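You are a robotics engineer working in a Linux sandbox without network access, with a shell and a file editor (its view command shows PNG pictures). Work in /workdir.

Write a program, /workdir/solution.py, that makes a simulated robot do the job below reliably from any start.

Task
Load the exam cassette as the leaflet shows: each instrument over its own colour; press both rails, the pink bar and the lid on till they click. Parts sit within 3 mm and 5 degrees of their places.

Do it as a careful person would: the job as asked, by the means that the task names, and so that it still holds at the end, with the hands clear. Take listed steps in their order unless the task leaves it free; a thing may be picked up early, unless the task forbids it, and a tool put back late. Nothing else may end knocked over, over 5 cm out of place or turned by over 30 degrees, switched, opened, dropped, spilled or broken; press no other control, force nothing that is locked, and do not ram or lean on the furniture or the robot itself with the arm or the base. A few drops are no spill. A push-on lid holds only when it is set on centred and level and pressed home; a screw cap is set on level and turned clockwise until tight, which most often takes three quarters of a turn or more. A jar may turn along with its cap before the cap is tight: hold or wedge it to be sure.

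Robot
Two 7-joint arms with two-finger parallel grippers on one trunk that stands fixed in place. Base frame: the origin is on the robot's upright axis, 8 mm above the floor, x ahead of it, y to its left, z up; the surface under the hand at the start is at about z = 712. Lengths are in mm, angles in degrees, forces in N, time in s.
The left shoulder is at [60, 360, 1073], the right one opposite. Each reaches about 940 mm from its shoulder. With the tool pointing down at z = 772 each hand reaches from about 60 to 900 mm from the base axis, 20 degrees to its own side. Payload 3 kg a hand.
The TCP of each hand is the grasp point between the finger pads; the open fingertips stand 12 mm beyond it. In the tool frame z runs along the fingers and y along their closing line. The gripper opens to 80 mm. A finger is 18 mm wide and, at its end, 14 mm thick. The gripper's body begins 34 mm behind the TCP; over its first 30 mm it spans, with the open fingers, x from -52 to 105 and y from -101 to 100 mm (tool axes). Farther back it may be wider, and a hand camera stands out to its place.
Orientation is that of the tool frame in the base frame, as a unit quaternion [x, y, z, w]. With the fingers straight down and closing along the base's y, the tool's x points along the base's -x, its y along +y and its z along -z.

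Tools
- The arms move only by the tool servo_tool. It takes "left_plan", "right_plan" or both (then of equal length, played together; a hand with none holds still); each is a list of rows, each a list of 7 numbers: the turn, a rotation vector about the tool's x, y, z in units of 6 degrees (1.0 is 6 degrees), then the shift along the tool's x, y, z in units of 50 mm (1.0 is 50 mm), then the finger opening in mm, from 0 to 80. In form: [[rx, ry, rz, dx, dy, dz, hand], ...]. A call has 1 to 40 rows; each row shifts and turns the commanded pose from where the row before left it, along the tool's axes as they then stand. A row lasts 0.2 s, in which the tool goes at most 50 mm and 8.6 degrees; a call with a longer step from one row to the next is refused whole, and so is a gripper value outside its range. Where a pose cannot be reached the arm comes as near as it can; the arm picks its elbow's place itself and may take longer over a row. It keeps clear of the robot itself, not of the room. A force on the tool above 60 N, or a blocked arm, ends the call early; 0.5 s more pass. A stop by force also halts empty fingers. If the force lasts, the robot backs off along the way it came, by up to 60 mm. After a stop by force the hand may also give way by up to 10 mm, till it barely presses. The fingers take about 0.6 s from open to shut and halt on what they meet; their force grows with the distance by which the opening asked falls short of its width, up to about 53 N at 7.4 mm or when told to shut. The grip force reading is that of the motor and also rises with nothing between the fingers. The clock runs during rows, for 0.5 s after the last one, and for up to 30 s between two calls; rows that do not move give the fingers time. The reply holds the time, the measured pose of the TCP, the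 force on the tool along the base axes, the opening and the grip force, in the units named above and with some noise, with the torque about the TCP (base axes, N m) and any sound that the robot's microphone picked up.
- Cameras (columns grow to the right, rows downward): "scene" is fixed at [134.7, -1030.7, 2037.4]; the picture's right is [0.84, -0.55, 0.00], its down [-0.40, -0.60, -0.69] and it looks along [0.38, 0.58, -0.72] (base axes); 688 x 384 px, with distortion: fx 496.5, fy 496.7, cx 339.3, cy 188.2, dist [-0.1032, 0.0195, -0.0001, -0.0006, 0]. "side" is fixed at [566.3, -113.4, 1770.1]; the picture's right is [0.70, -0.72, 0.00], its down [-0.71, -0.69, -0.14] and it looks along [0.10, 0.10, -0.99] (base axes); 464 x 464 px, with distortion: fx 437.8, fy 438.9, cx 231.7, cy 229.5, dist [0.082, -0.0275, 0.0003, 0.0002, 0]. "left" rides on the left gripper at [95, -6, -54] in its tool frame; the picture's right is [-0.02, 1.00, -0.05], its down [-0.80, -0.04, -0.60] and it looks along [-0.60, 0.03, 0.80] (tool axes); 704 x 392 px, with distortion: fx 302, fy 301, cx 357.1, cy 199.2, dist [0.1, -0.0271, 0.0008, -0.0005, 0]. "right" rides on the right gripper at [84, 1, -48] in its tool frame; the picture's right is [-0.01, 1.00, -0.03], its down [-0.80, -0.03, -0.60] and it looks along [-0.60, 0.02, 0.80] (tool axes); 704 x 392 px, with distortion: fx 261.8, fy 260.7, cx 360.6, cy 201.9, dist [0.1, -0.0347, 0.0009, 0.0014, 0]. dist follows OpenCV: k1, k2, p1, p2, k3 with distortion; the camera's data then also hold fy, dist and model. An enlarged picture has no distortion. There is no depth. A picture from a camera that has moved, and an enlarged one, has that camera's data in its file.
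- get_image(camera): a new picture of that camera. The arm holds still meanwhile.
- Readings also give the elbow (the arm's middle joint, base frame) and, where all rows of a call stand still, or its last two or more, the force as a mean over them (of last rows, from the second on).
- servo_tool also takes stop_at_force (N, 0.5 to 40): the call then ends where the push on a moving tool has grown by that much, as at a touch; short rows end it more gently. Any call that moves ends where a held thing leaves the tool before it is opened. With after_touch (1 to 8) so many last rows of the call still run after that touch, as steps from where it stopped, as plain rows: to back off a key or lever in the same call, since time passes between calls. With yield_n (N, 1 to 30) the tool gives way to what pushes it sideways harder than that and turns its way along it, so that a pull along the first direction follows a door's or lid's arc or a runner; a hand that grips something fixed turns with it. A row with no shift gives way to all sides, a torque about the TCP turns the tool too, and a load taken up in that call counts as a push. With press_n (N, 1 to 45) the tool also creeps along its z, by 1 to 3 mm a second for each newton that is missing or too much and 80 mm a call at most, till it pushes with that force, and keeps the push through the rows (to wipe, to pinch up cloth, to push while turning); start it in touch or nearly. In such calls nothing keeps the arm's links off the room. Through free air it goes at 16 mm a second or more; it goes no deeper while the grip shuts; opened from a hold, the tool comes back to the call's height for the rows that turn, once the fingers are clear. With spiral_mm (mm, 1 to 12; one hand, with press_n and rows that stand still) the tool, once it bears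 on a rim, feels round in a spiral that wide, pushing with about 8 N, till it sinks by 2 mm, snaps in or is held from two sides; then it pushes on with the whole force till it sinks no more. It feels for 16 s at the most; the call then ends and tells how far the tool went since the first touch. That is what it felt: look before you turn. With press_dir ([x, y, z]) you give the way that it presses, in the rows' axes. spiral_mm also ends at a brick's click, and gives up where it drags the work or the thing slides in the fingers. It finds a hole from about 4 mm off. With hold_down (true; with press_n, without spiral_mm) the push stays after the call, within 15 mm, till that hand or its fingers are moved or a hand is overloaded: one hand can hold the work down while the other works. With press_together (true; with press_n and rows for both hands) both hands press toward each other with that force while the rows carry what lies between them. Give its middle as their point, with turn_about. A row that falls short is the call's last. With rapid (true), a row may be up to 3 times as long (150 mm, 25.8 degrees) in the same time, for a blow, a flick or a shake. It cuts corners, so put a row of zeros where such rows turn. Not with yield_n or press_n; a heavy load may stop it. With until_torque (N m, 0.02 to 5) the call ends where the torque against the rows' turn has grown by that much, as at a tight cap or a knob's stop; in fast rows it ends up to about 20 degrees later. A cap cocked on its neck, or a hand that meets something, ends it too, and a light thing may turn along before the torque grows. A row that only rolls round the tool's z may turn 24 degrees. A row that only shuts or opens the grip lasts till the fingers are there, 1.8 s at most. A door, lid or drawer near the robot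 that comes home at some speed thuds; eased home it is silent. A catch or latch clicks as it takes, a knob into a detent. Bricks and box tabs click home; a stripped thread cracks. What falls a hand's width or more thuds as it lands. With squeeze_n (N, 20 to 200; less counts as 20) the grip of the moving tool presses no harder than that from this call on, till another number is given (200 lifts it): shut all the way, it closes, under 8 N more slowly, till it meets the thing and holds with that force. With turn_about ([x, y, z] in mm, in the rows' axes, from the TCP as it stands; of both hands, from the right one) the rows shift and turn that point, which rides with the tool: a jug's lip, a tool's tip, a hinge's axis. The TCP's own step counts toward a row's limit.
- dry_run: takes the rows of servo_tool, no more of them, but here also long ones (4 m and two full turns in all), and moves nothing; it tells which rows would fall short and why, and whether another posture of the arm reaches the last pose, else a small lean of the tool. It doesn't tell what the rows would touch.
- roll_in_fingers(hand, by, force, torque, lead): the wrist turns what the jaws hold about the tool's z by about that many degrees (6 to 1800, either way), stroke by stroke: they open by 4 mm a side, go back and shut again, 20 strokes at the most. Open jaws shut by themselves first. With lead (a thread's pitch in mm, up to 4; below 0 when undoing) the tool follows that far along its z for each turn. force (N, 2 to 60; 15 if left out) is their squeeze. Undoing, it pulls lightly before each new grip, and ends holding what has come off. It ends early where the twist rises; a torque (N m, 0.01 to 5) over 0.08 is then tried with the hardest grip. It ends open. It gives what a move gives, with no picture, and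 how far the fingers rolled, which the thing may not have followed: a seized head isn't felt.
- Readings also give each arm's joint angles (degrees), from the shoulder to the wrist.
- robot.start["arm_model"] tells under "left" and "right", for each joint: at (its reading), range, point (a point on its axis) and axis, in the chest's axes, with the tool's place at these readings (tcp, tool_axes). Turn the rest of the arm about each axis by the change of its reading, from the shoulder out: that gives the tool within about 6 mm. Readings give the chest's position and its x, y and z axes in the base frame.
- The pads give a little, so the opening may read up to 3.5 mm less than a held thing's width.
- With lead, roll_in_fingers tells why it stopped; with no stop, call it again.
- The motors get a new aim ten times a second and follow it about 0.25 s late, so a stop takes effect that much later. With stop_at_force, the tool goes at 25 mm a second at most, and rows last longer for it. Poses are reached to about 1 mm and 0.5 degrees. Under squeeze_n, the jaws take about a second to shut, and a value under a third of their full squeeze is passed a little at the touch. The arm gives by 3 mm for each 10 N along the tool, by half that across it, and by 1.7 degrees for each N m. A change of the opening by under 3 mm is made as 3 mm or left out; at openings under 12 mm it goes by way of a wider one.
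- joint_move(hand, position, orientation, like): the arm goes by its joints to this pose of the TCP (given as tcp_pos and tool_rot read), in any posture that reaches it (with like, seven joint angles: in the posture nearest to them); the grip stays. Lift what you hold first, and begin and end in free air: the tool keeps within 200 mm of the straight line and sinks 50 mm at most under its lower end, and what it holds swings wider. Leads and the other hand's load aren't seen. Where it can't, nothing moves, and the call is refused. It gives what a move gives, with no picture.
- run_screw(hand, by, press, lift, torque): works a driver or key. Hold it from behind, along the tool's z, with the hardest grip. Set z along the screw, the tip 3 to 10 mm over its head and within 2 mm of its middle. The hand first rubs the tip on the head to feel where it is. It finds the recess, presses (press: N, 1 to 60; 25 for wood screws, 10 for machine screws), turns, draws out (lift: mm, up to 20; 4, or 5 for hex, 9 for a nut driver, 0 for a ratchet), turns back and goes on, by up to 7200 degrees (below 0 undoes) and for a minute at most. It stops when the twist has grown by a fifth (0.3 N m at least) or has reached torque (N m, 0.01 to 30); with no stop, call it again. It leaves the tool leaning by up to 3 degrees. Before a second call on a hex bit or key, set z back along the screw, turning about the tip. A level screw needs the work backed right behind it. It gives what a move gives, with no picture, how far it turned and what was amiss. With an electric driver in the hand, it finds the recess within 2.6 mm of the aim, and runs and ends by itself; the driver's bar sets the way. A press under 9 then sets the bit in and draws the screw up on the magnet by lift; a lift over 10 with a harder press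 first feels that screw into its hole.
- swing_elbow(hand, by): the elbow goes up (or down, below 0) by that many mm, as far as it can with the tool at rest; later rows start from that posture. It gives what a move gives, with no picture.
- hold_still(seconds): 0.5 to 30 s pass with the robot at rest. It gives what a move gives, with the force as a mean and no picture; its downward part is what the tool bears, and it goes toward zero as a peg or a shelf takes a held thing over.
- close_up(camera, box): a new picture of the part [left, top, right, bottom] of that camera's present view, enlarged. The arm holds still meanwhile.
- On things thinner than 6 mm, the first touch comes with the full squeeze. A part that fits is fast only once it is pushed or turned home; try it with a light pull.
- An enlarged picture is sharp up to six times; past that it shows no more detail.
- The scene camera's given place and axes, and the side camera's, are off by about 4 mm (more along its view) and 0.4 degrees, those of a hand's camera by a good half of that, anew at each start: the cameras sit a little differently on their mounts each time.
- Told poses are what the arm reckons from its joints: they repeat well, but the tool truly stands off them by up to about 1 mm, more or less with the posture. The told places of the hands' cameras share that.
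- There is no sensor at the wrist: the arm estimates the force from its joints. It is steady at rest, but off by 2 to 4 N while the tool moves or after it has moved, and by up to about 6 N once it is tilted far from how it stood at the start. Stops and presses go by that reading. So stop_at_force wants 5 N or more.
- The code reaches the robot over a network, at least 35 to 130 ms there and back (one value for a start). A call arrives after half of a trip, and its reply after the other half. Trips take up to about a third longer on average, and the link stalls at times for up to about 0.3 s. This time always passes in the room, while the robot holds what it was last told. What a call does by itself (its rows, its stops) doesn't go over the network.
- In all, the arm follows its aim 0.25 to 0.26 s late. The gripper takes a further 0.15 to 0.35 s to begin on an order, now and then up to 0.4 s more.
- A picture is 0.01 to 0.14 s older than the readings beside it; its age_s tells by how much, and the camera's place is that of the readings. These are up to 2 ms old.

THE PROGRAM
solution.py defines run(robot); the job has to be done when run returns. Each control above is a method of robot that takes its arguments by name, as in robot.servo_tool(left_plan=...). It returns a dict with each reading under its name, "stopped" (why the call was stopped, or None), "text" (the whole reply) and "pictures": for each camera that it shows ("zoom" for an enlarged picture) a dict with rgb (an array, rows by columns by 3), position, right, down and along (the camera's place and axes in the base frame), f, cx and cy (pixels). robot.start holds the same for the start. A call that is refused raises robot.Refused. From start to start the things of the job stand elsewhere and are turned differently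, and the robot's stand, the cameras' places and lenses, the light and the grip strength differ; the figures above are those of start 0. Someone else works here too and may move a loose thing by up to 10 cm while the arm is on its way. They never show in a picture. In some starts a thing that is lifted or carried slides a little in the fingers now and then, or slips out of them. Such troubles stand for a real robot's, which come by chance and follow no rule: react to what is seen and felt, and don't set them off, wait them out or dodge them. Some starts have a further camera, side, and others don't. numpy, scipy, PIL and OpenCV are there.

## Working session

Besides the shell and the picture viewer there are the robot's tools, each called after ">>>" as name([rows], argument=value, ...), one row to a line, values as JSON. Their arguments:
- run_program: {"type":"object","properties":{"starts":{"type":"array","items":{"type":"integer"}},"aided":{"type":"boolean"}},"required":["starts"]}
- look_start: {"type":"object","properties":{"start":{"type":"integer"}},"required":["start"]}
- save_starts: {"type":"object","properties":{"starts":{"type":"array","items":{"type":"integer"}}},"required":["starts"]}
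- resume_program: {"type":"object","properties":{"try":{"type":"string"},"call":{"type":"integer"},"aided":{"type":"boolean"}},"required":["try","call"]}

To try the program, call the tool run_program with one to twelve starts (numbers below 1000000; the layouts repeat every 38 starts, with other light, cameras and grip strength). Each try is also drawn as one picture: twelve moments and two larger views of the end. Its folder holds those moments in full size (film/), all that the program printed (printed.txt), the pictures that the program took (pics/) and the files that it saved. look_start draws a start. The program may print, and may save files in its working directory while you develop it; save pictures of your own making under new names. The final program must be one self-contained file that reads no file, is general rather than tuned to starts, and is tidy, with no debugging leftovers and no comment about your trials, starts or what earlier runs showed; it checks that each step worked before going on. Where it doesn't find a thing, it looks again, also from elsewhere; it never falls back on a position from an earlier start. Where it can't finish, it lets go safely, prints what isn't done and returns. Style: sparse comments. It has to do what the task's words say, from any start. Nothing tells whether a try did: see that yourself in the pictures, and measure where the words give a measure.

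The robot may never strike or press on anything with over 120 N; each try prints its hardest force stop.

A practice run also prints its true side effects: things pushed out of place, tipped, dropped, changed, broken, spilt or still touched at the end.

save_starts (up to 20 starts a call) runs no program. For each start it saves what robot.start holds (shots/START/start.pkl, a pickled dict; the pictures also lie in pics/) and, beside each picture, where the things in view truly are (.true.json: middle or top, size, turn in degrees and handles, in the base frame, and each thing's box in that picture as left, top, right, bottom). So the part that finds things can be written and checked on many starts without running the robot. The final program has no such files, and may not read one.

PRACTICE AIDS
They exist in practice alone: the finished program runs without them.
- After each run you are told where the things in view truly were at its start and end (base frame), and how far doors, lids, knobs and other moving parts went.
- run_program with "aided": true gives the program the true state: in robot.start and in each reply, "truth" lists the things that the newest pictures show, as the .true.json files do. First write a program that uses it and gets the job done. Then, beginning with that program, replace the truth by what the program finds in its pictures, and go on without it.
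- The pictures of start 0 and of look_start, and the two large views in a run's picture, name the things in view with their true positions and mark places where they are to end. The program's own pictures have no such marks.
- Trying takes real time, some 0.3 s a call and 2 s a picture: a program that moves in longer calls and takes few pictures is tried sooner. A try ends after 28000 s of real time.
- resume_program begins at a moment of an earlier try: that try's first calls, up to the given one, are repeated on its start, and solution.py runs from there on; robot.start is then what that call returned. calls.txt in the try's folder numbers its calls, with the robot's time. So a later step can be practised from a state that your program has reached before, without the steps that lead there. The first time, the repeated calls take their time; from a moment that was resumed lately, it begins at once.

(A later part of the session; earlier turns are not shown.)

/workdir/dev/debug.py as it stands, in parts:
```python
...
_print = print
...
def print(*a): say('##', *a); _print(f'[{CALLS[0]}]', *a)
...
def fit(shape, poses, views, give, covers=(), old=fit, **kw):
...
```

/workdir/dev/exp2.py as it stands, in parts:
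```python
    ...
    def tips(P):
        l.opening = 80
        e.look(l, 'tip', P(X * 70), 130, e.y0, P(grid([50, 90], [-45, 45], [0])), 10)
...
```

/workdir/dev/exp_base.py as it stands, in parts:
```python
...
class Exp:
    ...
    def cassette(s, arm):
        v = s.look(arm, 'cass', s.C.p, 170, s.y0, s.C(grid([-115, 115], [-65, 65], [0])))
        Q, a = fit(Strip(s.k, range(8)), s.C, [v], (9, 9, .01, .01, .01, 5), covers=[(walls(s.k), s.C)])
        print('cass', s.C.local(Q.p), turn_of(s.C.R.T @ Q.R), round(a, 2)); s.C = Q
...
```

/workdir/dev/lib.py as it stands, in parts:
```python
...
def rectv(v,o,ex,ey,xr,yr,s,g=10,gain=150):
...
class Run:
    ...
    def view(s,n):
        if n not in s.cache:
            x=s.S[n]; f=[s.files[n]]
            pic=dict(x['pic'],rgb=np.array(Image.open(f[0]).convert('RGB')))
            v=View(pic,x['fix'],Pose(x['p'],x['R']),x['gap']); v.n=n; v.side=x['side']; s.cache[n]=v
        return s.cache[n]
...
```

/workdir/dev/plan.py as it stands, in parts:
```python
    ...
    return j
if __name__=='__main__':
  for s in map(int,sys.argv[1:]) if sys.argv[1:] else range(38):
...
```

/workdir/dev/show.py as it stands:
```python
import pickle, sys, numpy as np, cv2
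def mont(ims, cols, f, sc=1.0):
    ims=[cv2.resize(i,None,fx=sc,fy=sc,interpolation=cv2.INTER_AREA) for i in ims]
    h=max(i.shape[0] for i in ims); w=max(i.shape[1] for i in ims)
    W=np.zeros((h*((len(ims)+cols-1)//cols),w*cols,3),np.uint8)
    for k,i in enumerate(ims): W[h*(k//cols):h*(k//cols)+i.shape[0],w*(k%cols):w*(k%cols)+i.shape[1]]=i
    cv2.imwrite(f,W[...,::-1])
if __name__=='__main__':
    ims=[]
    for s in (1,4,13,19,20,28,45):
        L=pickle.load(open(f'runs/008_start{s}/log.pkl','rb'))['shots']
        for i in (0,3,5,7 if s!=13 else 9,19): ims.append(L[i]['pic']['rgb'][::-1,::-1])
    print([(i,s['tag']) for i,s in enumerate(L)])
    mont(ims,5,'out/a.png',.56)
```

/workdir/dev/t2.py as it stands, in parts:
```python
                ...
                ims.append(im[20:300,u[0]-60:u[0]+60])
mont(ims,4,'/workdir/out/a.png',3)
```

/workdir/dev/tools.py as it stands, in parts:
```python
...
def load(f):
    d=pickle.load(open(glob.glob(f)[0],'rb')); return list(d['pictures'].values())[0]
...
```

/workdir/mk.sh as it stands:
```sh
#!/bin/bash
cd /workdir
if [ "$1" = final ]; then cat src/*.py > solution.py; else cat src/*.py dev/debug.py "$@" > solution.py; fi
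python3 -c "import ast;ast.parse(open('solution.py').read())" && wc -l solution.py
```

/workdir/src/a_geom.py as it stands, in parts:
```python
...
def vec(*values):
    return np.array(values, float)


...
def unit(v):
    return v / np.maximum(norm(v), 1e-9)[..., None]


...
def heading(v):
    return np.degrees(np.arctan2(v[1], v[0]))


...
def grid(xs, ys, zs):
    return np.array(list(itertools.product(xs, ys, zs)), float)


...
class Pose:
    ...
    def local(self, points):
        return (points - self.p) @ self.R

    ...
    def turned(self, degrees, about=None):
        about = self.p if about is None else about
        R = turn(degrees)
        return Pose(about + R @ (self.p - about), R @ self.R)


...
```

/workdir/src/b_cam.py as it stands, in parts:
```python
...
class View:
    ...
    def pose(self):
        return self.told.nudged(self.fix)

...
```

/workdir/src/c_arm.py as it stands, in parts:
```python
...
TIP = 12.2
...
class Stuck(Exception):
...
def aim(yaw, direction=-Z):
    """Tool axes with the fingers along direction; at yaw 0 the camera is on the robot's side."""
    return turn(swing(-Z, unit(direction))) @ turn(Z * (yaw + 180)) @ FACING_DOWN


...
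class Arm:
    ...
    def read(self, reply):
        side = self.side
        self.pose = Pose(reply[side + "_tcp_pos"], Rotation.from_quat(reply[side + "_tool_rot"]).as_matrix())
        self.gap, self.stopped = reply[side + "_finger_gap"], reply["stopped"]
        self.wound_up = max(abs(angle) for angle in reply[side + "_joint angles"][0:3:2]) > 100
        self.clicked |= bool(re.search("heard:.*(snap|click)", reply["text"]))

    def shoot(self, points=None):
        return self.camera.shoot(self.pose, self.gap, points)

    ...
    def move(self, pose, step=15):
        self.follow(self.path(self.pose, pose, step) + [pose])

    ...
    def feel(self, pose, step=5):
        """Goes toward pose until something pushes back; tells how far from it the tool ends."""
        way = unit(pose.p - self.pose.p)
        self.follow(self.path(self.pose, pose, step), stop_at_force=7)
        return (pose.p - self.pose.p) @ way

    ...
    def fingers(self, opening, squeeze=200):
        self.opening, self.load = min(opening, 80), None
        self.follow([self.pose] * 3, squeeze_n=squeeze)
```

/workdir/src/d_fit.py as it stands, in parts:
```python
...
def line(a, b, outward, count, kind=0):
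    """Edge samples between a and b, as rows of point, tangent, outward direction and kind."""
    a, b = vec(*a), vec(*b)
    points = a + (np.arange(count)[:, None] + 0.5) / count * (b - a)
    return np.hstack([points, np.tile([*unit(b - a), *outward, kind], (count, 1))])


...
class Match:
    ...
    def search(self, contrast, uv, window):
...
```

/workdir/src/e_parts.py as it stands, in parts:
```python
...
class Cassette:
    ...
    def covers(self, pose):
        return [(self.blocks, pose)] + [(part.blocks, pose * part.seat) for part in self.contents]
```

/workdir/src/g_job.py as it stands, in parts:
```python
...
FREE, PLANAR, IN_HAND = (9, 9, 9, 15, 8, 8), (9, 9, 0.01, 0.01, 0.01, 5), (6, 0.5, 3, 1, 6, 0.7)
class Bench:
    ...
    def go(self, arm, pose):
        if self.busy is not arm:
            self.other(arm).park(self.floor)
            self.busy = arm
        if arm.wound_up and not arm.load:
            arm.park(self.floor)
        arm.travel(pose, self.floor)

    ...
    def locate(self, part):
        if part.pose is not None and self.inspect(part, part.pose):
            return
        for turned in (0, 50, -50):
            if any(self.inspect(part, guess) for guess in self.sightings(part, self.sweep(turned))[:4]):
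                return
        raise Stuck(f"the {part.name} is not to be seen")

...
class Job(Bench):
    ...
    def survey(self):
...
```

```bash
cd /workdir; export OMP_NUM_THREADS=1; cat > dev/tips.py <<'E'
# tips.py RUN [e]: tips; with e only mirror, orange and paddle
import sys,glob,cv2,numpy as np
ims=[]
for d in sorted(glob.glob(f'/workdir/runs/{sys.argv[1]}_start*/tips.png')):
    a=cv2.imread(d); m=cv2.imread(d.replace('tips','mirror')); a[-len(m):,:200]=m[:,:200]
    if len(sys.argv)>2: a=np.hstack([a[:,:400],a[:,-190:]])
    cv2.putText(a,d.split('/')[-2],(5,20),0,.8,(0,255,255),2); ims.append(a)
c=3 if len(sys.argv)>2 else 1
while len(ims)%c: ims.append(ims[0]*0)
cv2.imwrite('/workdir/out/a.png',cv2.resize(np.vstack([np.hstack(ims[i:i+c]) for i in range(0,len(ims),c)]),None,fx=.65,fy=.65,interpolation=cv2.INTER_AREA))
E
python3 dev/tips.py 021 e; python3 dev/rep.py 021
```

```text
== 021_start4
   [46] fit pick pink bar [46] 0.00 x1 [0. 0. 0.] [0. 0. 0.]
   [46] ## Trying again: the pink bar is no longer where it was.
   [88] feel right pick 3.2 STOP [-0.4 0.5 3.3]
   [191] fit check_hold white instrument [191] 0.35 x5 [ 1.3 0. -0.2] [0. 0.5 0. ]
   [193] fit check_hold white instrument [193] 0.40 x5 [12.5 -0. -0.1] [ 0. -0.4 0. ]
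   [193] ## Trying again: the white instrument sits badly in the fingers.
   [196] fit check_hold white instrument [196] 0.75 x4 [12.4 0. 0.6] [-0. 1.5 -0. ]
   [218] fit check_hold white instrument [218] 0.35 x5 [0.2 0. 0. ] [-0. 0.1 0. ]
   [220] fit check_hold white instrument [220] 0.35 x5 [ 0.1 -0. 0. ] [-0. 0. 0.]
   [230] fit bedded white instrument [228, 230] 0.65 x1 [-2.1 -0. 0. ] [-0. -0.5 0. ]
   [237] ## Stopped: experiment over. Not done: yellow instrument, green instrument, blue instrument, purple instrument, black instrument, pink bar, lid.
   lowest {'track_cassette': 0.81, 'inspect': 0.82, 'pick': 0.0, 'check_hold': 0.35, 'bedded': 0.65} seat 0.5 0.4 2.1 0.4 2.1
== 021_start45
   [196] ## Stopped: experiment over. Not done: yellow instrument, green instrument, blue instrument, purple instrument, black instrument, pink bar, lid.
   lowest {'track_cassette': 0.76, 'inspect': 0.84, 'pick': 0.87, 'check_hold': 0.5, 'bedded': 0.75} seat 0.4 0.2 2.5 0.1 2.4
== 021_start49
   [93] press 38 0.0 False
   [94] press 45 -0.1 False
   [95] press 45 0.0 False
   [98] fit check_hold rail [98] 0.79 x9 [-0. 0. 4.6] [-0.1 -1. -0.2]
   [113] text right ['heard: pop'] gap 11.2
   [138] text right ['stops so far: 1, the hardest at 69 N', 'stopped in row 3 (right hand): the force on the tool passed its limit at 69 N (the readings are from after the stop); the commanded
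   [139] text right ['stops so far: 1, the hardest at 69 N'] gap 11.2
   [139] press 38 -0.3 False
   [140] text right ['stops so far: 1, the hardest at 69 N'] gap 11.2
   [140] press 45 0.1 False
   [141] text right ['stops so far: 1, the hardest at 69 N'] gap 11.2
   [141] press 45 -0.2 False
   [142] text right ['stops so far: 1, the hardest at 69 N'] gap 11.2
   lowest {'track_cassette': 0.71, 'inspect': 0.84, 'pick': 0.9, 'check_hold': 0.45, 'bedded': 0.75} seat 0.7 0.7 1.7 0.2 1.8
== 021_start9
   [48] fit pick pink bar [48] 0.00 x1 [0. 0. 0.] [0. 0. 0.]
   [48] ## Trying again: the pink bar is no longer where it was.
   [192] fit pick white instrument [192] 0.94 x1 [2.1 0.2 0. ] [ 0. 0. -0.1]
   [198] fit check_hold white instrument [198] 0.50 x5 [12.5 0. -0.2] [-0. -0.4 -0. ]
   [198] ## Trying again: the white instrument sits badly in the fingers.
   [201] fit check_hold white instrument [201] 0.90 x4 [12.8 -0. 0.8] [0. 2.3 0. ]
   [218] fit pick white instrument [218] 0.74 x1 [2.4 0.5 0. ] [0. 0. 0.2]
   [239] fit bedded white instrument [237, 239] 0.62 x1 [-2.3 -0. 0. ] [-0. -0.6 0. ]
   [246] ## Stopped: experiment over. Not done: yellow instrument, green instrument, blue instrument, purple instrument, black instrument, pink bar, lid.
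   lowest {'track_cassette': 0.82, 'inspect': 0.84, 'pick': 0.0, 'check_hold': 0.5, 'bedded': 0.62} seat 0.4 0.5 1.6 0.7 2.3
```

View /workdir/out/a.png

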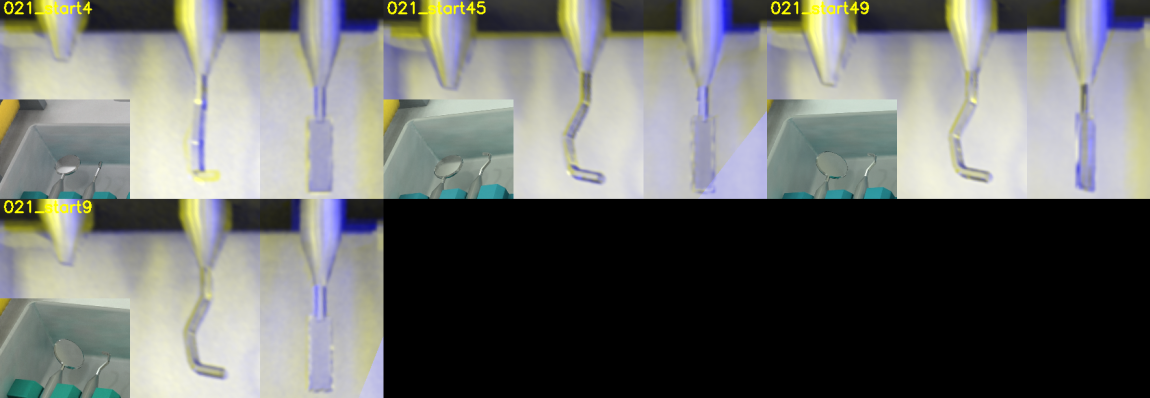

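```bash
cd /workdir; cat > dev/x_round.py <<'E'


def _do(self):
    JOB[0] = self
    self.survey(); ims = []
    for part in (self.parts[2], self.parts[9]):
        self.locate(part)
        arm = self.arms[1]; P = part.pose; row = []
        tool = Pose(P.p + Z * (TIP - 3), aim(heading(P.x)))
        arm.opening = 17
        self.go(arm, tool + Z * 30)
        for i in range(6):
            eye = Pose(P((70, 0, 45)), aim(heading(P.x)))
            arm.opening = 80; arm.move(eye)
            v = arm.shoot(P(grid((40, 90), (-18, 18), (-8, 8)))); row.append(cv2.resize(v.lens['rgb'][..., ::-1], (200, 220)))
            arm.opening = 17; arm.move(tool + Z * 30); arm.move(tool + Z * 20); arm.feel(tool); arm.fingers(0, 30)
            arm.move(arm.pose.turned(P.x * 14, P.p)); arm.fingers(17); arm.move(arm.pose * Pose(-Z * 30))
        ims.append(np.hstack(row))
    cv2.imwrite('round.png', np.vstack(ims))
    raise Stuck('experiment over')
Job.do = _do
E
./mk.sh dev/x_round.py
```

```text
1502 solution.py
```

>>> run_program(starts=[49], aided=true)

```text
start 49: the program ran to its end; ended at 235 s after 162 calls; force stops 0; side effects: none; picture: runs/022_start49/film.png
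truly, at the start (base frame, mm): mouth mirror middle [777.0, 207.0, 741.0], turned -92.0 degrees; sickle explorer middle [770.0, 300.0, 741.0], turned -92.0 degrees; pocket gauge middle [764.0, 146.0, 741.0], turned -92.0 degrees; gum curette middle [771.0, 331.0, 741.0], turned -92.0 degrees; spoon excavator middle [768.0, 269.0, 741.0], turned -92.0 degrees; amalgam packer middle [765.0, 176.0, 741.0], turned -92.0 degrees; liner applicator middle [772.0, 362.0, 741.0], turned -92.0 degrees; composite paddle middle [767.0, 238.0, 741.0], turned -92.0 degrees; notched rail middle [615.0, -249.0, 737.0], turned 88.0 degrees; notched rail middle [660.0, -250.0, 737.0], turned -92.0 degrees; hold-down bar middle [551.0, 34.0, 726.0], turned -91.0 degrees; slotted cassette lid middle [793.0, -255.0, 741.0], turned -92.0 degrees; exam cassette middle [773.0, -1.0, 746.0], turned -92.0 degrees; cassette set-up board middle [750.0, 0.0, 733.0], turned -92.0 degrees
truly, at the end (base frame, mm): mouth mirror middle [777.0, 206.0, 741.0], turned -92.0 degrees; sickle explorer middle [770.0, 300.0, 741.0], turned -92.0 degrees; pocket gauge middle [764.0, 145.0, 741.0], turned -92.0 degrees; gum curette middle [771.0, 331.0, 741.0], turned -92.0 degrees; spoon excavator middle [769.0, 269.0, 741.0], turned -92.0 degrees; amalgam packer middle [765.0, 176.0, 741.0], turned -92.0 degrees; liner applicator middle [772.0, 361.0, 741.0], turned -92.0 degrees; composite paddle middle [769.0, 238.0, 741.0], turned -92.0 degrees; notched rail middle [615.0, -249.0, 737.0], turned 88.0 degrees; notched rail middle [660.0, -250.0, 737.0], turned -92.0 degrees; hold-down bar middle [551.0, 34.0, 726.0], turned -91.0 degrees; slotted cassette lid middle [793.0, -255.0, 741.0], turned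 -92.0 degrees
[158] Stopped: experiment over. Not done: rail, rail, red instrument, orange instrument, yellow instrument, green instrument, blue instrument, purple instrument, black instrument, white instrument, pink bar, lid.
```

View /workdir/runs/022_start49/round.png

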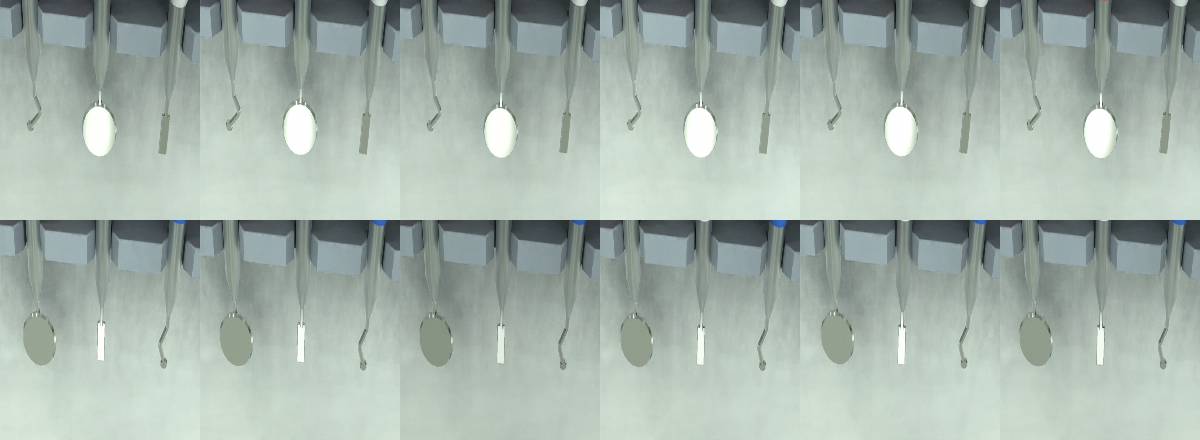

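```bash
cd /workdir; cat > dev/x_round.py <<'E'


def _do(self):
    JOB[0] = self
    self.survey(); ims = []; k = self.cassette.scale
    for part in (self.parts[2], self.parts[9], self.parts[3]):
        self.locate(part)
        arm = self.arms[1]; P = part.pose; row = []; out = []
        arm.opening = 14
        at = lambda e: Pose(P((-e * k - 9, 0, TIP - 3)), aim(heading(P.x)))
        self.go(arm, at(50) + Z * 40)
        P, _ = fit(part, [P], [arm.shoot()], PLANAR, self.covers(), windows=(3, 1.5, 0.8))
        for e in (72, 66, 63, 61, 59, 57, 55, 54, 53, 52, 51, 50, 49):
            arm.move(at(e) + Z * 15); arm.feel(at(e)); q = P.local(arm.pose.p); arm.fingers(0, 30)
            out.append(f'{(-q[0] - 9) / k:.1f}/{q[2] - TIP:.0f}:{arm.gap}'); arm.fingers(14)
        _print(part.name, *out)
        tool = Pose(P.p + Z * (TIP - 3), aim(heading(P.x)))
        arm.move(arm.pose + Z * 30)
        for i in range(4):
            eye = Pose(P((70, 0, 45)), aim(heading(P.x)))
            arm.opening = 80; arm.move(eye)
            v = arm.shoot(P(grid((40, 90), (-18, 18), (-8, 8)))); row.append(cv2.resize(v.lens['rgb'][..., ::-1], (250, 160)))
            t = tool.turned(P.x * -3, P.p)
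            arm.opening = 17; arm.move(t + Z * 30); arm.move(t + Z * 20); arm.feel(t); arm.fingers(0, 30)
            t = arm.pose; arm.move(t + Z * 2); arm.move((t + Z * 0.5).turned(P.x * 26, P.p)); arm.fingers(17); arm.move(arm.pose * Pose(-Z * 30))
        ims.append(np.hstack(row))
    cv2.imwrite('round.png', np.vstack(ims))
    raise Stuck('experiment over')
Job.do = _do
E
./mk.sh dev/x_round.py
```

```text
1510 solution.py
```

>>> run_program(starts=[49], aided=true)

```text
start 49: the program ran to its end; ended at 481 s after 341 calls; force stops 1, the hardest at 60 N; side effects: none; picture: runs/023_start49/film.png
truly, at the start (base frame, mm): mouth mirror middle [777.0, 207.0, 741.0], turned -92.0 degrees; sickle explorer middle [770.0, 300.0, 741.0], turned -92.0 degrees; pocket gauge middle [764.0, 146.0, 741.0], turned -92.0 degrees; gum curette middle [771.0, 331.0, 741.0], turned -92.0 degrees; spoon excavator middle [768.0, 269.0, 741.0], turned -92.0 degrees; amalgam packer middle [765.0, 176.0, 741.0], turned -92.0 degrees; liner applicator middle [772.0, 362.0, 741.0], turned -92.0 degrees; composite paddle middle [767.0, 238.0, 741.0], turned -92.0 degrees; notched rail middle [615.0, -249.0, 737.0], turned 88.0 degrees; notched rail middle [660.0, -250.0, 737.0], turned -92.0 degrees; hold-down bar middle [551.0, 34.0, 726.0], turned -91.0 degrees; slotted cassette lid middle [793.0, -255.0, 741.0], turned -92.0 degrees; exam cassette middle [773.0, -1.0, 746.0], turned -92.0 degrees; cassette set-up board middle [750.0, 0.0, 733.0], turned -92.0 degrees
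truly, at the end (base frame, mm): mouth mirror middle [781.0, 205.0, 741.0], turned 88.0 degrees; sickle explorer middle [774.0, 298.0, 741.0], turned 88.0 degrees; pocket gauge middle [765.0, 144.0, 741.0], turned -92.0 degrees; gum curette middle [771.0, 329.0, 741.0], turned -92.0 degrees; spoon excavator middle [769.0, 267.0, 741.0], turned 88.0 degrees; amalgam packer middle [766.0, 175.0, 741.0], turned -92.0 degrees; liner applicator middle [772.0, 360.0, 741.0], turned -92.0 degrees; composite paddle middle [772.0, 236.0, 741.0], turned 88.0 degrees; notched rail middle [615.0, -250.0, 737.0], turned 88.0 degrees; notched rail middle [660.0, -251.0, 737.0], turned -92.0 degrees; hold-down bar middle [551.0, 34.0, 726.0], turned -91.0 degrees; slotted cassette lid middle [793.0, -256.0, 741.0], turned -92.0 degrees
red instrument 71.3/-3:0.0 66.4/-3:0.0 63.3/-3:0.0 61.1/-3:0.0 59.4/-3:0.0 56.9/-3:0.0 54.7/-3:0.0 53.8/-3:1.3 53.1/-3:1.6 51.8/-4:2.2 50.6/-3:2.6 50.1/-3:3.5 48.0/-4:4.5
white instrument 72.1/-4:3.8 66.5/-3:3.8 62.7/-3:3.8 61.0/-3:3.8 58.6/-2:3.8 56.5/-3:3.8 54.2/-3:3.8 53.6/-3:3.8 53.2/-3:3.8 51.8/-3:4.2 50.9/-3:4.2 48.7/-3:3.8 49.0/-3:3.8
orange instrument 71.6/-3:3.8 65.8/-2:3.8 63.2/-3:3.8 61.1/-3:3.8 59.1/-4:3.8 57.4/-3:3.8 55.9/-3:3.8 53.9/-4:3.8 53.2/-3:3.8 51.7/-2:4.2 51.7/-4:4.2 50.5/-3:4.2 49.3/-3:5.4
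[337] Stopped: experiment over. Not done: rail, rail, red instrument, orange instrument, yellow instrument, green instrument, blue instrument, purple instrument, black instrument, white instrument, pink bar, lid.
```

View /workdir/runs/023_start49/round.png

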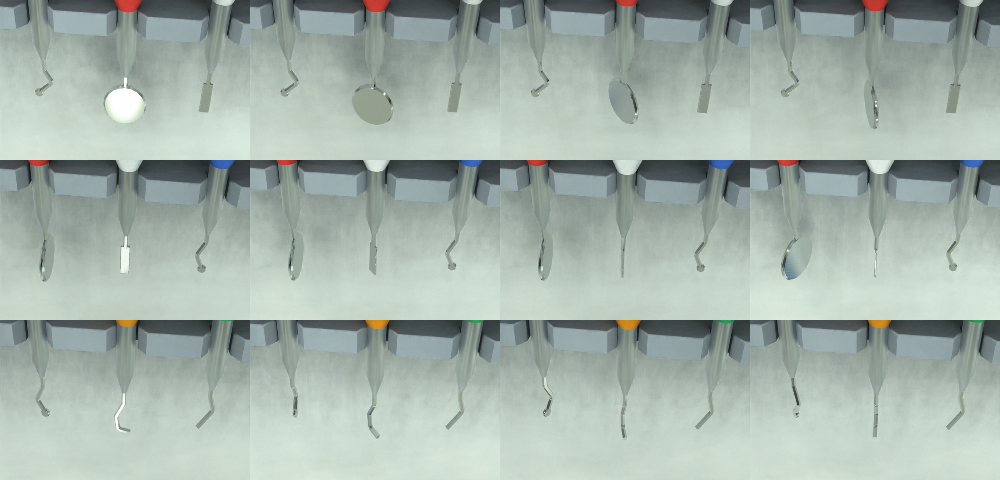

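```bash
cd /workdir; awk -F'[][]' '$2>=76 && $2<=192' runs/021_start49/trace.txt | grep -v "stops so far: 1, the hardest at 69 N'\] gap" | sed 's/  */ /g' | cut -c1-170 | head -90
```

```text
[76] fit pick rail [76] 0.91 x1 [-0. 0.3 -0. ] [-0. 0. -0.]
[78] feel right pick -1.1 [-0.8 0.1 -1. ]
[80] fingers right 0 10.9 [0. 0.1 0.1] [-0.1 -0.1 -0. ]
[82] fit check_hold rail [82] 0.84 x1 [ 0.4 -0.1 -0.3] [ 0. -0.2 0.3]
[82] fit track_cassette cassette [82] 1.00 x1 [-0.4 0.3 0. ] [-0. 0. -0.]
[84] settle 2 -0.07 -0.08 -0.34 0.23
[85] feel right press_in -0.6 [-0.2 0.5 -0.6]
[88] settle 3 -0.17 -0.17 0.34 0.23
[89] feel right press_in 4.3 STOP [-0.6 0.5 4.3]
[90] press 12 -0.1 False
[91] press 20 -0.2 False
[92] press 30 -5.9 False
[93] press 38 0.0 False
[94] press 45 -0.1 False
[95] press 45 0.0 False
[96] press 2 0.3 False
[98] fit check_hold rail [98] 0.79 x9 [-0. 0. 4.6] [-0.1 -1. -0.2]
[98] fit track_cassette cassette [98] 0.99 x1 [-0.6 0.5 0. ] [-0. 0. -0.4]
[105] settle 7 0.01 -0.09 -0.19 0.02
[106] feel right press_in -0.4 [ 0.1 -0.2 -0.4]
[108] settle 2 0.01 0.21 0.09 0.02
[109] feel right press_in 3.9 STOP [-0. 0.5 3.9]
[110] press 12 -0.2 False
[111] press 20 -0.2 False
[112] text right ['heard: snap'] gap 11.2
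[112] press 30 -0.8 True
[113] text right ['heard: pop'] gap 11.2
[113] press 2 0.3 True
[114] let_go rail [ -1.5 -82.5 12.6] yaw 180 tilt 0
[115] text right ['heard: snap'] gap 21.1
[115] fingers right 21.2 21.1 [0.1 0.1 0. ] [0. 0. 0.]
[120] fit track_cassette cassette [118, 120] 0.97 x1 [-0.2 0.4 0. ] [ 0. 0. -0.1]
[120] fit inspect rail [118, 120] 0.84 x1 [-0.8 -0.2 -0.2] [-1.5 0.2 -0.2]
[120] is_seated rail True [ 0.7 0.1 -0.2] [-1.3 -0. -0.1]
[124] fit inspect rail [122, 124] 0.89 x1 [ 0.2 -0.3 -0.2] [ 0.7 -0. -0. ]
[124] is_seated rail False [253.3 -22.3 -3.9] [ 0.1 -0.1 -0.1]
[124] pick rail [ 251.9 -104.5 8.7] yaw 180 tilt 0 cost 0.1 right lean 0 yaw 88 at [-0. 0. 7.2]
[126] fit pick rail [126] 0.92 x1 [ 0.2 0. -0. ] [-0. -0. 0.]
[128] feel right pick -0.0 [ 0.3 0.2 -0. ]
[129] fingers right 0 10.9 [0. 0.1 0. ] [0. 0. 0.]
[131] fit check_hold rail [131] 0.84 x1 [-0.3 -0.1 -0.1] [ 0. -0.2 0.2]
[131] fit track_cassette cassette [131] 0.90 x1 [ 0.6 -0.4 -0. ] [-0. -0. -0.2]
[132] settle 1 0.07 -0.03 0.26 -0.21
[133] feel right press_in -0.3 [ 0.5 -0.2 -0.3]
[134] settle 1 0.27 -0.14 -0.67 -0.29
[135] feel right press_in 4.0 STOP [-0.4 0.4 4. ]
[136] press 12 -0.2 False
[137] press 20 0.2 False
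[138] text right ['stops so far: 1, the hardest at 69 N', 'stopped in row 3 (right hand): the force on the tool passed its limit at 69 N (the readings are from after the 
[138] press 30 -5.2 False
[139] press 38 -0.3 False
[140] press 45 0.1 False
[141] press 45 -0.2 False
[142] press 2 0.4 False
[144] fit check_hold rail [144] 0.84 x3 [0.1 0. 5.3] [-0. 0.2 -0.1]
[144] fit track_cassette cassette [144] 0.91 x1 [-1.6 1. 0. ] [-0. 0. 0.]
[145] settle 1 0.58 -0.25 0.14 0.11
[146] feel right press_in 0.2 [-0.7 -0.2 0.2]
[147] settle 1 0.49 0.15 -0.48 0.11
[148] feel right press_in 4.1 STOP [-0. 0.4 4.1]
[149] press 12 -0.1 False
[150] press 20 0.0 False
[151] press 30 0.0 False
[152] press 38 -0.2 False
[153] press 45 -0.1 False
[154] press 45 0.0 False
[155] press 2 0.2 False
[157] fit check_hold rail [157] 0.84 x1 [-0.3 -0.1 0.3] [ 0. -0.1 0. ]
[157] fit track_cassette cassette [157] 0.92 x1 [-0.1 0.1 -0. ] [-0. 0. -0.1]
[158] settle 1 0.13 -0.29 0.15 -0.22
[159] feel right press_in 0.2 [-0.8 0.2 0.2]
[163] settle 4 -0.27 -0.28 0.43 -0.22
[164] feel right press_in 4.1 STOP [-0.6 -0.1 4.1]
[165] press 12 -0.1 False
[166] press 20 0.1 False
[167] press 30 0.0 False
[168] press 38 0.0 False
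[169] press 45 -0.1 False
[170] press 45 0.0 False
[171] press 2 0.3 False
[173] fit check_hold rail [173] 0.84 x1 [0.3 0. 0.3] [-0. -0.2 -0.1]
[173] fit track_cassette cassette [173] 0.91 x1 [ 0.3 -0.1 -0. ] [-0. 0. 0.]
[174] settle 1 -0.07 -0.35 -0.27 -0.29
[175] feel right press_in 0.1 [-0.2 -0.3 0.1]
[176] settle 1 -0.05 0.35 -0.20 0.36
[177] feel right press_in 4.7 STOP [0.1 0.2 4.7]
[178] press 12 -0.1 False
[179] press 20 0.0 False
[180] press 30 -0.2 False
[181] press 38 0.0 False
```

```bash
cd /workdir; cat > dev/press.py <<'E'
import sys,glob,re
for pat in sys.argv[1:]:
  for d in sorted(glob.glob(f'/workdir/runs/{pat}_start*/trace.txt')):
    out=[]; L=open(d).read().split('\n')
    for l in L:
        if m:=re.search(r'press_in (\S+) STOP',l): out.append(f'<{m[1]}')
        elif m:=re.search(r'heard: ([a-z, ]+)',l): out.append(m[1])
        elif (m:=re.search(r'press (\d+) (\S+)',l)) and (abs(float(m[2]))>.45 or m[1]=='45' or out[-1]=='snap'): out.append(f'{m[1]}:{m[2]}')
        elif m:=re.search(r'let_go (rail|pink|lid)',l):
            if out and not out[-1].endswith('|'): out.append(m[1]+'|')
    print(d.split('/')[-2],' '.join(out))
E
python3 dev/press.py '01[5-9]' '02[01]'; grep -m1 "stopped in row 3" runs/021_start49/trace.txt; sed -n '136,139p' runs/021_start49/calls.txt | cut -c1-300
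python3 - <<'E'
import pickle,numpy as np
L=pickle.load(open('/workdir/runs/021_start49/log.pkl','rb'))
for n,s,j,p,R,f in L['joints']:
    if 88<=n<=96 or 109<=n<=115 or 134<=n<=142 or 148<=n<=154: print(n,p.round(1),f)
E
```

```text
015_start0 <5.1 snap 12:-1.5 rail| <4.0 snap 20:-1.2 rail|
015_start9 <4.7 snap 12:-1.2 rail| <5.0 snap 20:-1.2 rail|
016_start0 <9.7 <10.1 <22.5 <4.8 snap 12:-1.4 rail| <4.3 12:-0.5 snap 20:-1.1 rail|
016_start29 snap <3.1 rail| snap 2:0.0 rail| snap <3.4 pink| <4.5 snap 45:-1.2 lid|
016_start9 <4.6 snap 20:-0.8 rail| <4.6 snap 20:-1.0 rail| snap <3.0 pink| <5.0 snap 30:-1.0 lid|
017_start0 <21.7 <21.5 <21.1 <5.5 snap 12:-1.5 rail| <3.7 snap 20:-1.0 rail| snap <4.3 pink| <5.7 snap 12:-2.8 lid|
017_start39 <4.2 snap 30:-1.0 rail| <4.3 12:-0.5 snap 20:-1.1 rail| snap <3.5 pink| <4.1 snap 30:-1.1 lid|
017_start40 <4.9 snap 30:-1.2 rail| <4.9 12:-0.5 snap 20:-0.6 rail| <9.7 <7.6 <6.9 45:-0.1 45:-0.1 <6.6 45:-0.3 45:0.0 2:0.5 pink| <7.5 <5.0 snap 38:-0.9 pink| <4.7 snap 45:-1.0 lid|
017_start41 snap <3.1 rail| <4.1 snap 12:-1.4 rail| <5.9 12:-0.7 snap 20:-0.9 pink| <4.7 12:-0.5 snap 38:-1.1 lid|
019_start41 snap <3.0 rail| <3.7 snap 12:-1.2 rail|
019_start45 snap <3.4 rail| <4.9 snap 12:-1.5 rail|
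019_start49 <4.0 snap 30:-6.2 rail| <4.3 snap 30:-5.0 rail|
020_start20 <4.8 snap 45:-0.9 rail| <4.3 snap 45:-1.1 rail|
020_start3 <4.6 snap 38:-1.0 rail| <4.0 snap 38:-0.9 rail|
020_start34 <4.6 snap 30:-0.9 rail| <4.7 12:-0.6 snap 45:-1.2 rail|
020_start41 snap <2.7 rail| <4.1 snap 12:-1.5 rail|
020_start45 snap <3.7 rail| <4.7 snap 12:-0.8 rail|
020_start49 <4.2 snap 30:-1.5 rail| <4.0 snap 30:-1.4 rail|
[138]   text right ['stops so far: 1, the hardest at 69 N', 'stopped in row 3 (right hand): the force on the tool passed its limit at 69 N (the readings are from after the stop); the commanded pose is now the measured one'] gap 11.2
136 246.1 s servo_tool
137 248.7 s servo_tool
138 249.8 s servo_tool
139 252.4 s servo_tool
88 [689.6   1.4 759.2] [0.1, -0.5, -2.2]
89 [689.9   1.8 749.8] [-0.7, -0.3, -1.4]
90 [690.4   2.1 749.7] [-4.2, -2.9, 10.5]
91 [690.7   2.2 749.5] [-8.3, -3.6, 19.4]
92 [691.    2.8 743.6] [-11.8, -6.1, 29.3]
93 [691.2   2.9 743.6] [-14.4, -7.8, 38.4]
94 [691.4   3.  743.5] [-16.9, -9.7, 44.2]
95 [691.5   3.1 743.5] [-18.1, -8.3, 45.6]
96 [690.1   1.9 743.8] [0.9, 2.9, 2.3]
109 [690.5   1.6 744.9] [-0.1, -0.7, -0.1]
110 [690.8   2.1 744.7] [-4.2, -2.3, 12.5]
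111 [691.    2.5 744.5] [-7.3, -4.3, 19.3]
112 [691.3   2.6 743.7] [-11.4, -7.7, 30.5]
113 [690.2   1.8 744. ] [-0.8, -1.3, 2.1]
114 [690.2   1.8 744. ] [-0.6, -1.1, -0.5]
115 [690.1   1.7 744. ] [-0.7, -0.8, -0.6]
134 [610.6   3.9 759.8] [-1.0, 0.1, -2.4]
135 [610.9   4.6 749.1] [0.0, -1.9, -1.2]
136 [611.4   4.8 748.9] [-3.0, -5.1, 12.3]
137 [611.6   5.2 749.1] [-5.7, -5.2, 17.9]
138 [611.7   5.4 743.9] [-1.3, -0.6, 1.4]
139 [612.9   6.2 743.6] [-14.1, -8.9, 38.1]
140 [613.6   6.6 743.7] [-14.5, -9.7, 43.8]
141 [614.2   6.9 743.5] [-14.7, -10.1, 45.3]
142 [612.    5.7 743.9] [0.7, 1.3, 1.6]
148 [612.    5.6 743.9] [-0.7, -0.2, 0.3]
149 [612.2   5.8 743.8] [-3.2, -2.5, 11.8]
150 [612.3   5.9 743.8] [-6.5, -4.8, 19.7]
151 [612.4   6.  743.8] [-10.2, -7.5, 28.2]
152 [612.7   6.2 743.6] [-14.5, -10.3, 38.3]
153 [612.9   6.4 743.5] [-16.8, -10.1, 43.9]
154 [613.1   6.5 743.5] [-15.2, -9.7, 45.3]Traceback (most recent call last):
  File "/workdir/dev/press.py", line 8, in <module>
    elif (m:=re.search(r'press (\d+) (\S+)',l)) and (abs(float(m[2]))>.45 or m[1]=='45' or out[-1]=='snap'): out.append(f'{m[1]}:{m[2]}')
                                                                                           ~~~^^^^
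IndexError: list index out of range
```

```bash
cd /workdir; sed -i "s/out\[-1\]=='snap'/out[-1:]==['snap']/" dev/press.py; python3 - <<'E'
import pickle,numpy as np,glob
for d in sorted(glob.glob('/workdir/runs/0[12][0-9]_start*/log.pkl')):
    L=pickle.load(open(d,'rb')); last=-9; out=[]
    for r in L.get('joints',[])[::-1]:
        if len(r)<6: continue
        n,s,j,p,R,f=r
        if f[2]>17:
            if abs(n-last)>3:
                o=p[:2]-(60,360 if s=='left' else -360); D=np.hypot(*o); o/=D
                out.append(f'{D:.0f}/{np.degrees(np.arccos(-R[2,2])):.0f}:{f[:2]@o/f[2]:.2f},{(f[1]*o[0]-f[0]*o[1])/f[2]:.2f}')
            last=n
    if out: print(d.split('/')[-2],*out)
E
```

```text
016_start0 761/0:-0.43,-0.05
016_start29 581/0:-0.42,-0.06
016_start9 673/0:-0.41,-0.12 642/0:-0.20,-0.09 706/0:-0.38,-0.15
017_start0 760/1:-0.62,-0.01
017_start39 637/0:-0.33,0.07 603/1:-0.30,0.06 679/0:-0.35,0.04
017_start40 670/8:-0.34,-0.03 662/1:-0.32,0.04 662/3:-0.30,0.02 662/1:-0.20,-0.00 627/0:-0.44,-0.03 707/0:-0.33,0.02
017_start41 653/0:-0.51,0.03 643/2:-0.33,-0.04
019_start49 661/1:-0.37,0.01 728/0:-0.40,-0.03
020_start20 573/1:-0.37,0.00 649/1:-0.39,-0.03
020_start3 765/0:-0.43,0.10 696/0:-0.28,-0.07
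020_start34 666/0:-0.34,0.02 744/1:-0.32,-0.03
020_start49 662/0:-0.50,-0.05 728/1:-0.46,0.00
021_start4 687/1:-0.54,-0.03
021_start49 663/0:-0.46,-0.03 664/0:-0.43,-0.04 663/0:-0.43,0.01 664/0:-0.40,0.01 665/0:-0.39,-0.01 728/1:-0.45,-0.03 728/0:-0.43,0.04
021_start9 643/1:-0.57,-0.15 706/0:-0.40,-0.17
```

```bash
cd /workdir; export OMP_NUM_THREADS=1; cat dev/pics.py; sed -n 13,200p dev/lib.py; cat dev/refit.py; grep -h "check_hold white\|check_hold black" runs/01[6-9]_*/trace.txt runs/02[01]_*/trace.txt | wc -l; python3 dev/pics.py 021 4 3 0.7 191 193 196 218 220 170 -f
```

```text
# pics.py run start cols scale n... [-f]: montage of shots, with fits drawn if -f
from lib import *
a=[x for x in sys.argv[1:] if x!='-f']; r=Run(a[0],a[1]); ims=[]
for n in map(int,a[4:]):
    v=r.view(n); im=np.ascontiguousarray(v.lens['rgb'].copy())
    if '-f' in sys.argv:
        for f in r.fits:
            if n in f['views'] and f['pose']: im=draw(v,shape_of(f) if f['name']!='cassette' else None,Pose(*f['pose']),0.8,covers_of(f),im=im)
    cv2.putText(im,str(n),(5,20),0,.6,(255,0,0),2); ims.append(im)
mont(ims,int(a[2]),'/workdir/out/a.png',float(a[3]))
np.set_printoptions(suppress=True,linewidth=200)
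def rectv(v,o,ex,ey,xr,yr,s,g=10,gain=150):
    xs=np.arange(xr[0],xr[1],1/s); ys=np.arange(yr[1],yr[0],-1/s)
    A,B=np.meshgrid(xs,ys); im=np.clip(v.colour_at(o+A[...,None]*ex+B[...,None]*ey)*gain,0,255).astype(np.uint8)
    if g:
        for x in range(int(np.ceil(xr[0]/g))*g,int(xr[1]),g):
            for y in range(int(np.ceil(yr[0]/g))*g,int(yr[1]),g):
                cv2.drawMarker(im,(int((x-xr[0])*s),int((yr[1]-y)*s)),(255,0,0),cv2.MARKER_CROSS,5)
            cv2.putText(im,str(x),(int((x-xr[0])*s)-10,12),0,.4,(255,255,0))
        for y in range(int(np.ceil(yr[0]/g))*g,int(yr[1]),g): cv2.putText(im,str(y),(0,int((yr[1]-y)*s)+4),0,.4,(255,255,0))
    return im
def calibrated(st):
    L=log(st); V,fix=views(L); res=pickle.load(open('/workdir/dev/ba1.pkl','rb'))
    for side in fix: fix[side][:]=res[st,side][0]
    _,p,R,k=res[st,'right']
    return L,V,Pose(p,R),(k+res[st,'left'][3])/2
def draw(v,shape=None,pose=None,window=1,covers=(),gain=150,im=None):
    if im is None: im=np.clip(v.rgb*gain,0,255).astype(np.uint8).copy()
    if shape is not None:
        m=Match(v,shape,pose,window,covers)
        if len(m.points):
            uv=v.project(pose(m.points))
            for a,b,f in zip(uv,m.target,m.found):
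                cv2.circle(im,tuple((a*16).astype(int)),20,(255,255,0) if f else (255,0,0),-1,cv2.LINE_AA,4)
                if f: cv2.line(im,tuple((a*16).astype(int)),tuple((b*16).astype(int)),(255,0,255),1,cv2.LINE_AA,4)
    return im
def shots(run):
    L=pickle.load(open(glob.glob(f'/workdir/runs/{run}*/log.pkl')[0],'rb')); V=[]
    for s in L['shots']:
        v=View(s['pic'],s['fix'],Pose(s['p'],s['R']),s['gap']); v.side=s['side']; v.tag=s['tag']; v.C=Pose(*s['C']); v.k=s['k']; V.append(v)
    return V
from PIL import Image
class Run:
    def __init__(s,run,st=None):
        s.dir=glob.glob(f'/workdir/runs/{run}_start{st if st is not None else "*"}')[0]
        s.L=pickle.load(open(s.dir+'/log.pkl','rb')); s.S={x['n']:x for x in s.L['shots']}; s.fits=s.L['fits']; s.cache={}
        fs=sorted([f for f in glob.glob(s.dir+'/pics/*.png') if '/000_' not in f],key=lambda f:int(f.split('/')[-1].split('_')[0]))
        if len(fs)!=len(s.S): print('pictures',len(fs),'shots',len(s.S))
        s.files=dict(zip(list(s.S)[::-1],fs[::-1]))
    def view(s,n):
        if n not in s.cache:
            x=s.S[n]; f=[s.files[n]]
            pic=dict(x['pic'],rgb=np.array(Image.open(f[0]).convert('RGB')))
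            v=View(pic,x['fix'],Pose(x['p'],x['R']),x['gap']); v.n=n; v.side=x['side']; s.cache[n]=v
        return s.cache[n]
    def fit_at(s,n,name=None): return [f for f in s.fits if f['views'][-1]==n and (name is None or name in f['name'])]
def shape_of(f):
    k=f['k']; n=f['name']
    if n=='rail': return Rail(k)
    if n=='pink bar': return Bar(k)
    if n=='lid': return Lid(k)
    if n=='cassette':
        c=Cassette(Pose(*f['starts'][0]),k,np.arange(8))
        for name,p,R in f['contents']:
            q=shape_of(dict(k=k,name=name)); q.seat=Pose(p,R); c.contents.append(q)
        return c
    col=n.split()[0]; return Instrument(k,col,SLOTS[list(COLOURS).index(col)])
def covers_of(f): return [(b,Pose(p,R)) for b,p,R in f['covers']]
# refit.py run who name: repeats logged fits with the present code
from lib import *
for d in sorted(glob.glob(f'/workdir/runs/{sys.argv[1]}_start*')):
    r=Run(*d.split('/')[-1].split('_start'))
    for f in r.fits:
        if f['who']==sys.argv[2] and sys.argv[3] in f['name']:
            V=[r.view(n) for n in f['views']]; sh=shape_of(f); S=[Pose(*p) for p in f['starts']]
            if f['who']=='check_hold':
                class A: load=sh; pose=V[0].tool; hold=V[0].tool.inv()*S[0]
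                old=fit; res=[]
                def fit(*a,**k): res.append(old(*a,**k)); return res[-1]
                Bench.check_hold(None,A,V,f['give']); fit=old; p,s=res[0]
            else: p,s=fit(sh,S,V,f['give'],covers_of(f),**f['kw'])
            e=S[0].inv()*p if p else Pose()
            print(d[-7:],f['views'],f['name'][:6],f"{f['share']:.2f}->{s:.2f}",e.p.round(1),turn_of(e.R).round(1))
89Traceback (most recent call last):
  File "/workdir/dev/pics.py", line 5, in <module>
    v=r.view(n); im=np.ascontiguousarray(v.lens['rgb'].copy())
  File "/workdir/dev/lib.py", line 54, in view
    x=s.S[n]; f=[s.files[n]]
      ~~~^^^
KeyError: 170
```

View /workdir/out/a.png

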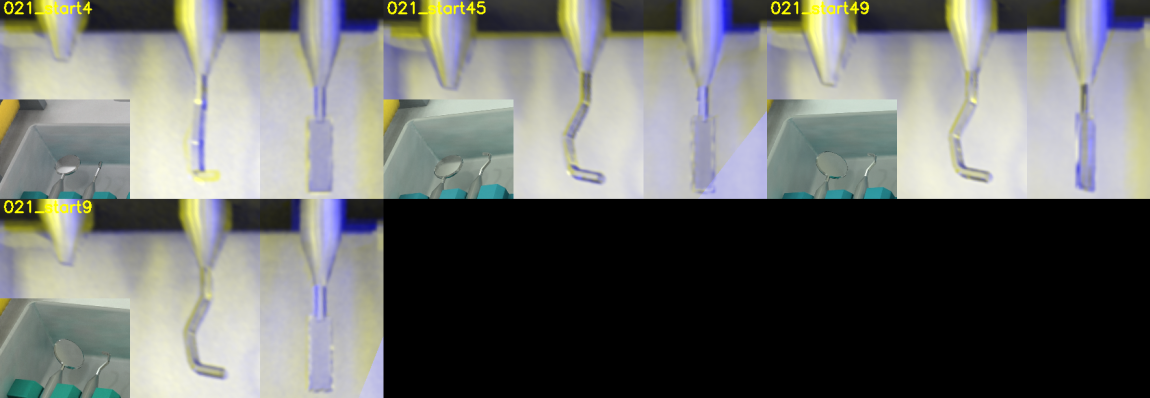

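```bash
cd /workdir; export OMP_NUM_THREADS=1; cat > dev/held.py <<'E'
# held.py runs name: strips of held instruments
from lib import *
def cases(pats,name):
    for d in sorted(sum([glob.glob(f'/workdir/runs/{p}_start*') for p in pats.split(',')],[])):
        r=Run(*d.split('/')[-1].split('_start'))
        for f in r.fits:
            if f['who']=='check_hold' and name in f['name'] and f['views'][0] in r.files: yield d.split('/')[-1].replace('_start','/'),f,r.view(f['views'][0])
def strip(v,P,k):
    t=unit(P.local(v.pose.p)*vec(0,1,1)); a=np.cross(X,t)
    im=rectv(v,P(t*3.6*k),P.x*k,P.R@a*k,(-70,70),(-10,10),2.8,0,170)
    for x in (-33.8,33.8): cv2.line(im,(int((x+70)*2.8),0),(int((x+70)*2.8),8),(255,0,0))
    return im
if __name__=='__main__':
    ims=[]
    for tag,f,v in cases(*sys.argv[1:3]):
        im=strip(v,Pose(*f['starts'][0]),f['k']); cv2.putText(im,f"{tag} {v.n} {f['share']:.2f}",(0,54),0,.4,(255,255,0)); ims.append(im)
    mont(ims,4,'/workdir/out/a.png',1)
E
python3 dev/held.py '01[6-9],02[01]' white
```

```text
Traceback (most recent call last):
  File "/workdir/dev/held.py", line 15, in <module>
    for tag,f,v in cases(*sys.argv[1:3]):
                   ~~~~~^^^^^^^^^^^^^^^^
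  File "/workdir/dev/held.py", line 5, in cases
    r=Run(*d.split('/')[-1].split('_start'))
  File "/workdir/dev/lib.py", line 48, in __init__
    s.L=pickle.load(open(s.dir+'/log.pkl','rb')); s.S={x['n']:x for x in s.L['shots']}; s.fits=s.L['fits']; s.cache={}
                    ~~~~^^^^^^^^^^^^^^^^^^^^^^^
FileNotFoundError: [Errno 2] No such file or directory: '/workdir/runs/018_start41/log.pkl'
```

View /workdir/out/a.png

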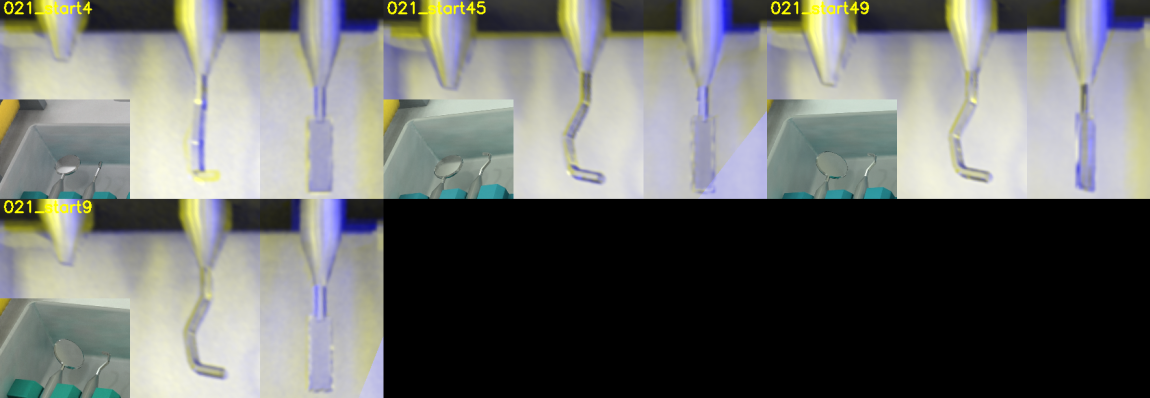

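```bash
cd /workdir; export OMP_NUM_THREADS=1; rm out/a.png; python3 dev/held.py '01[679],02[01]' white
```

```text
(no output)
```

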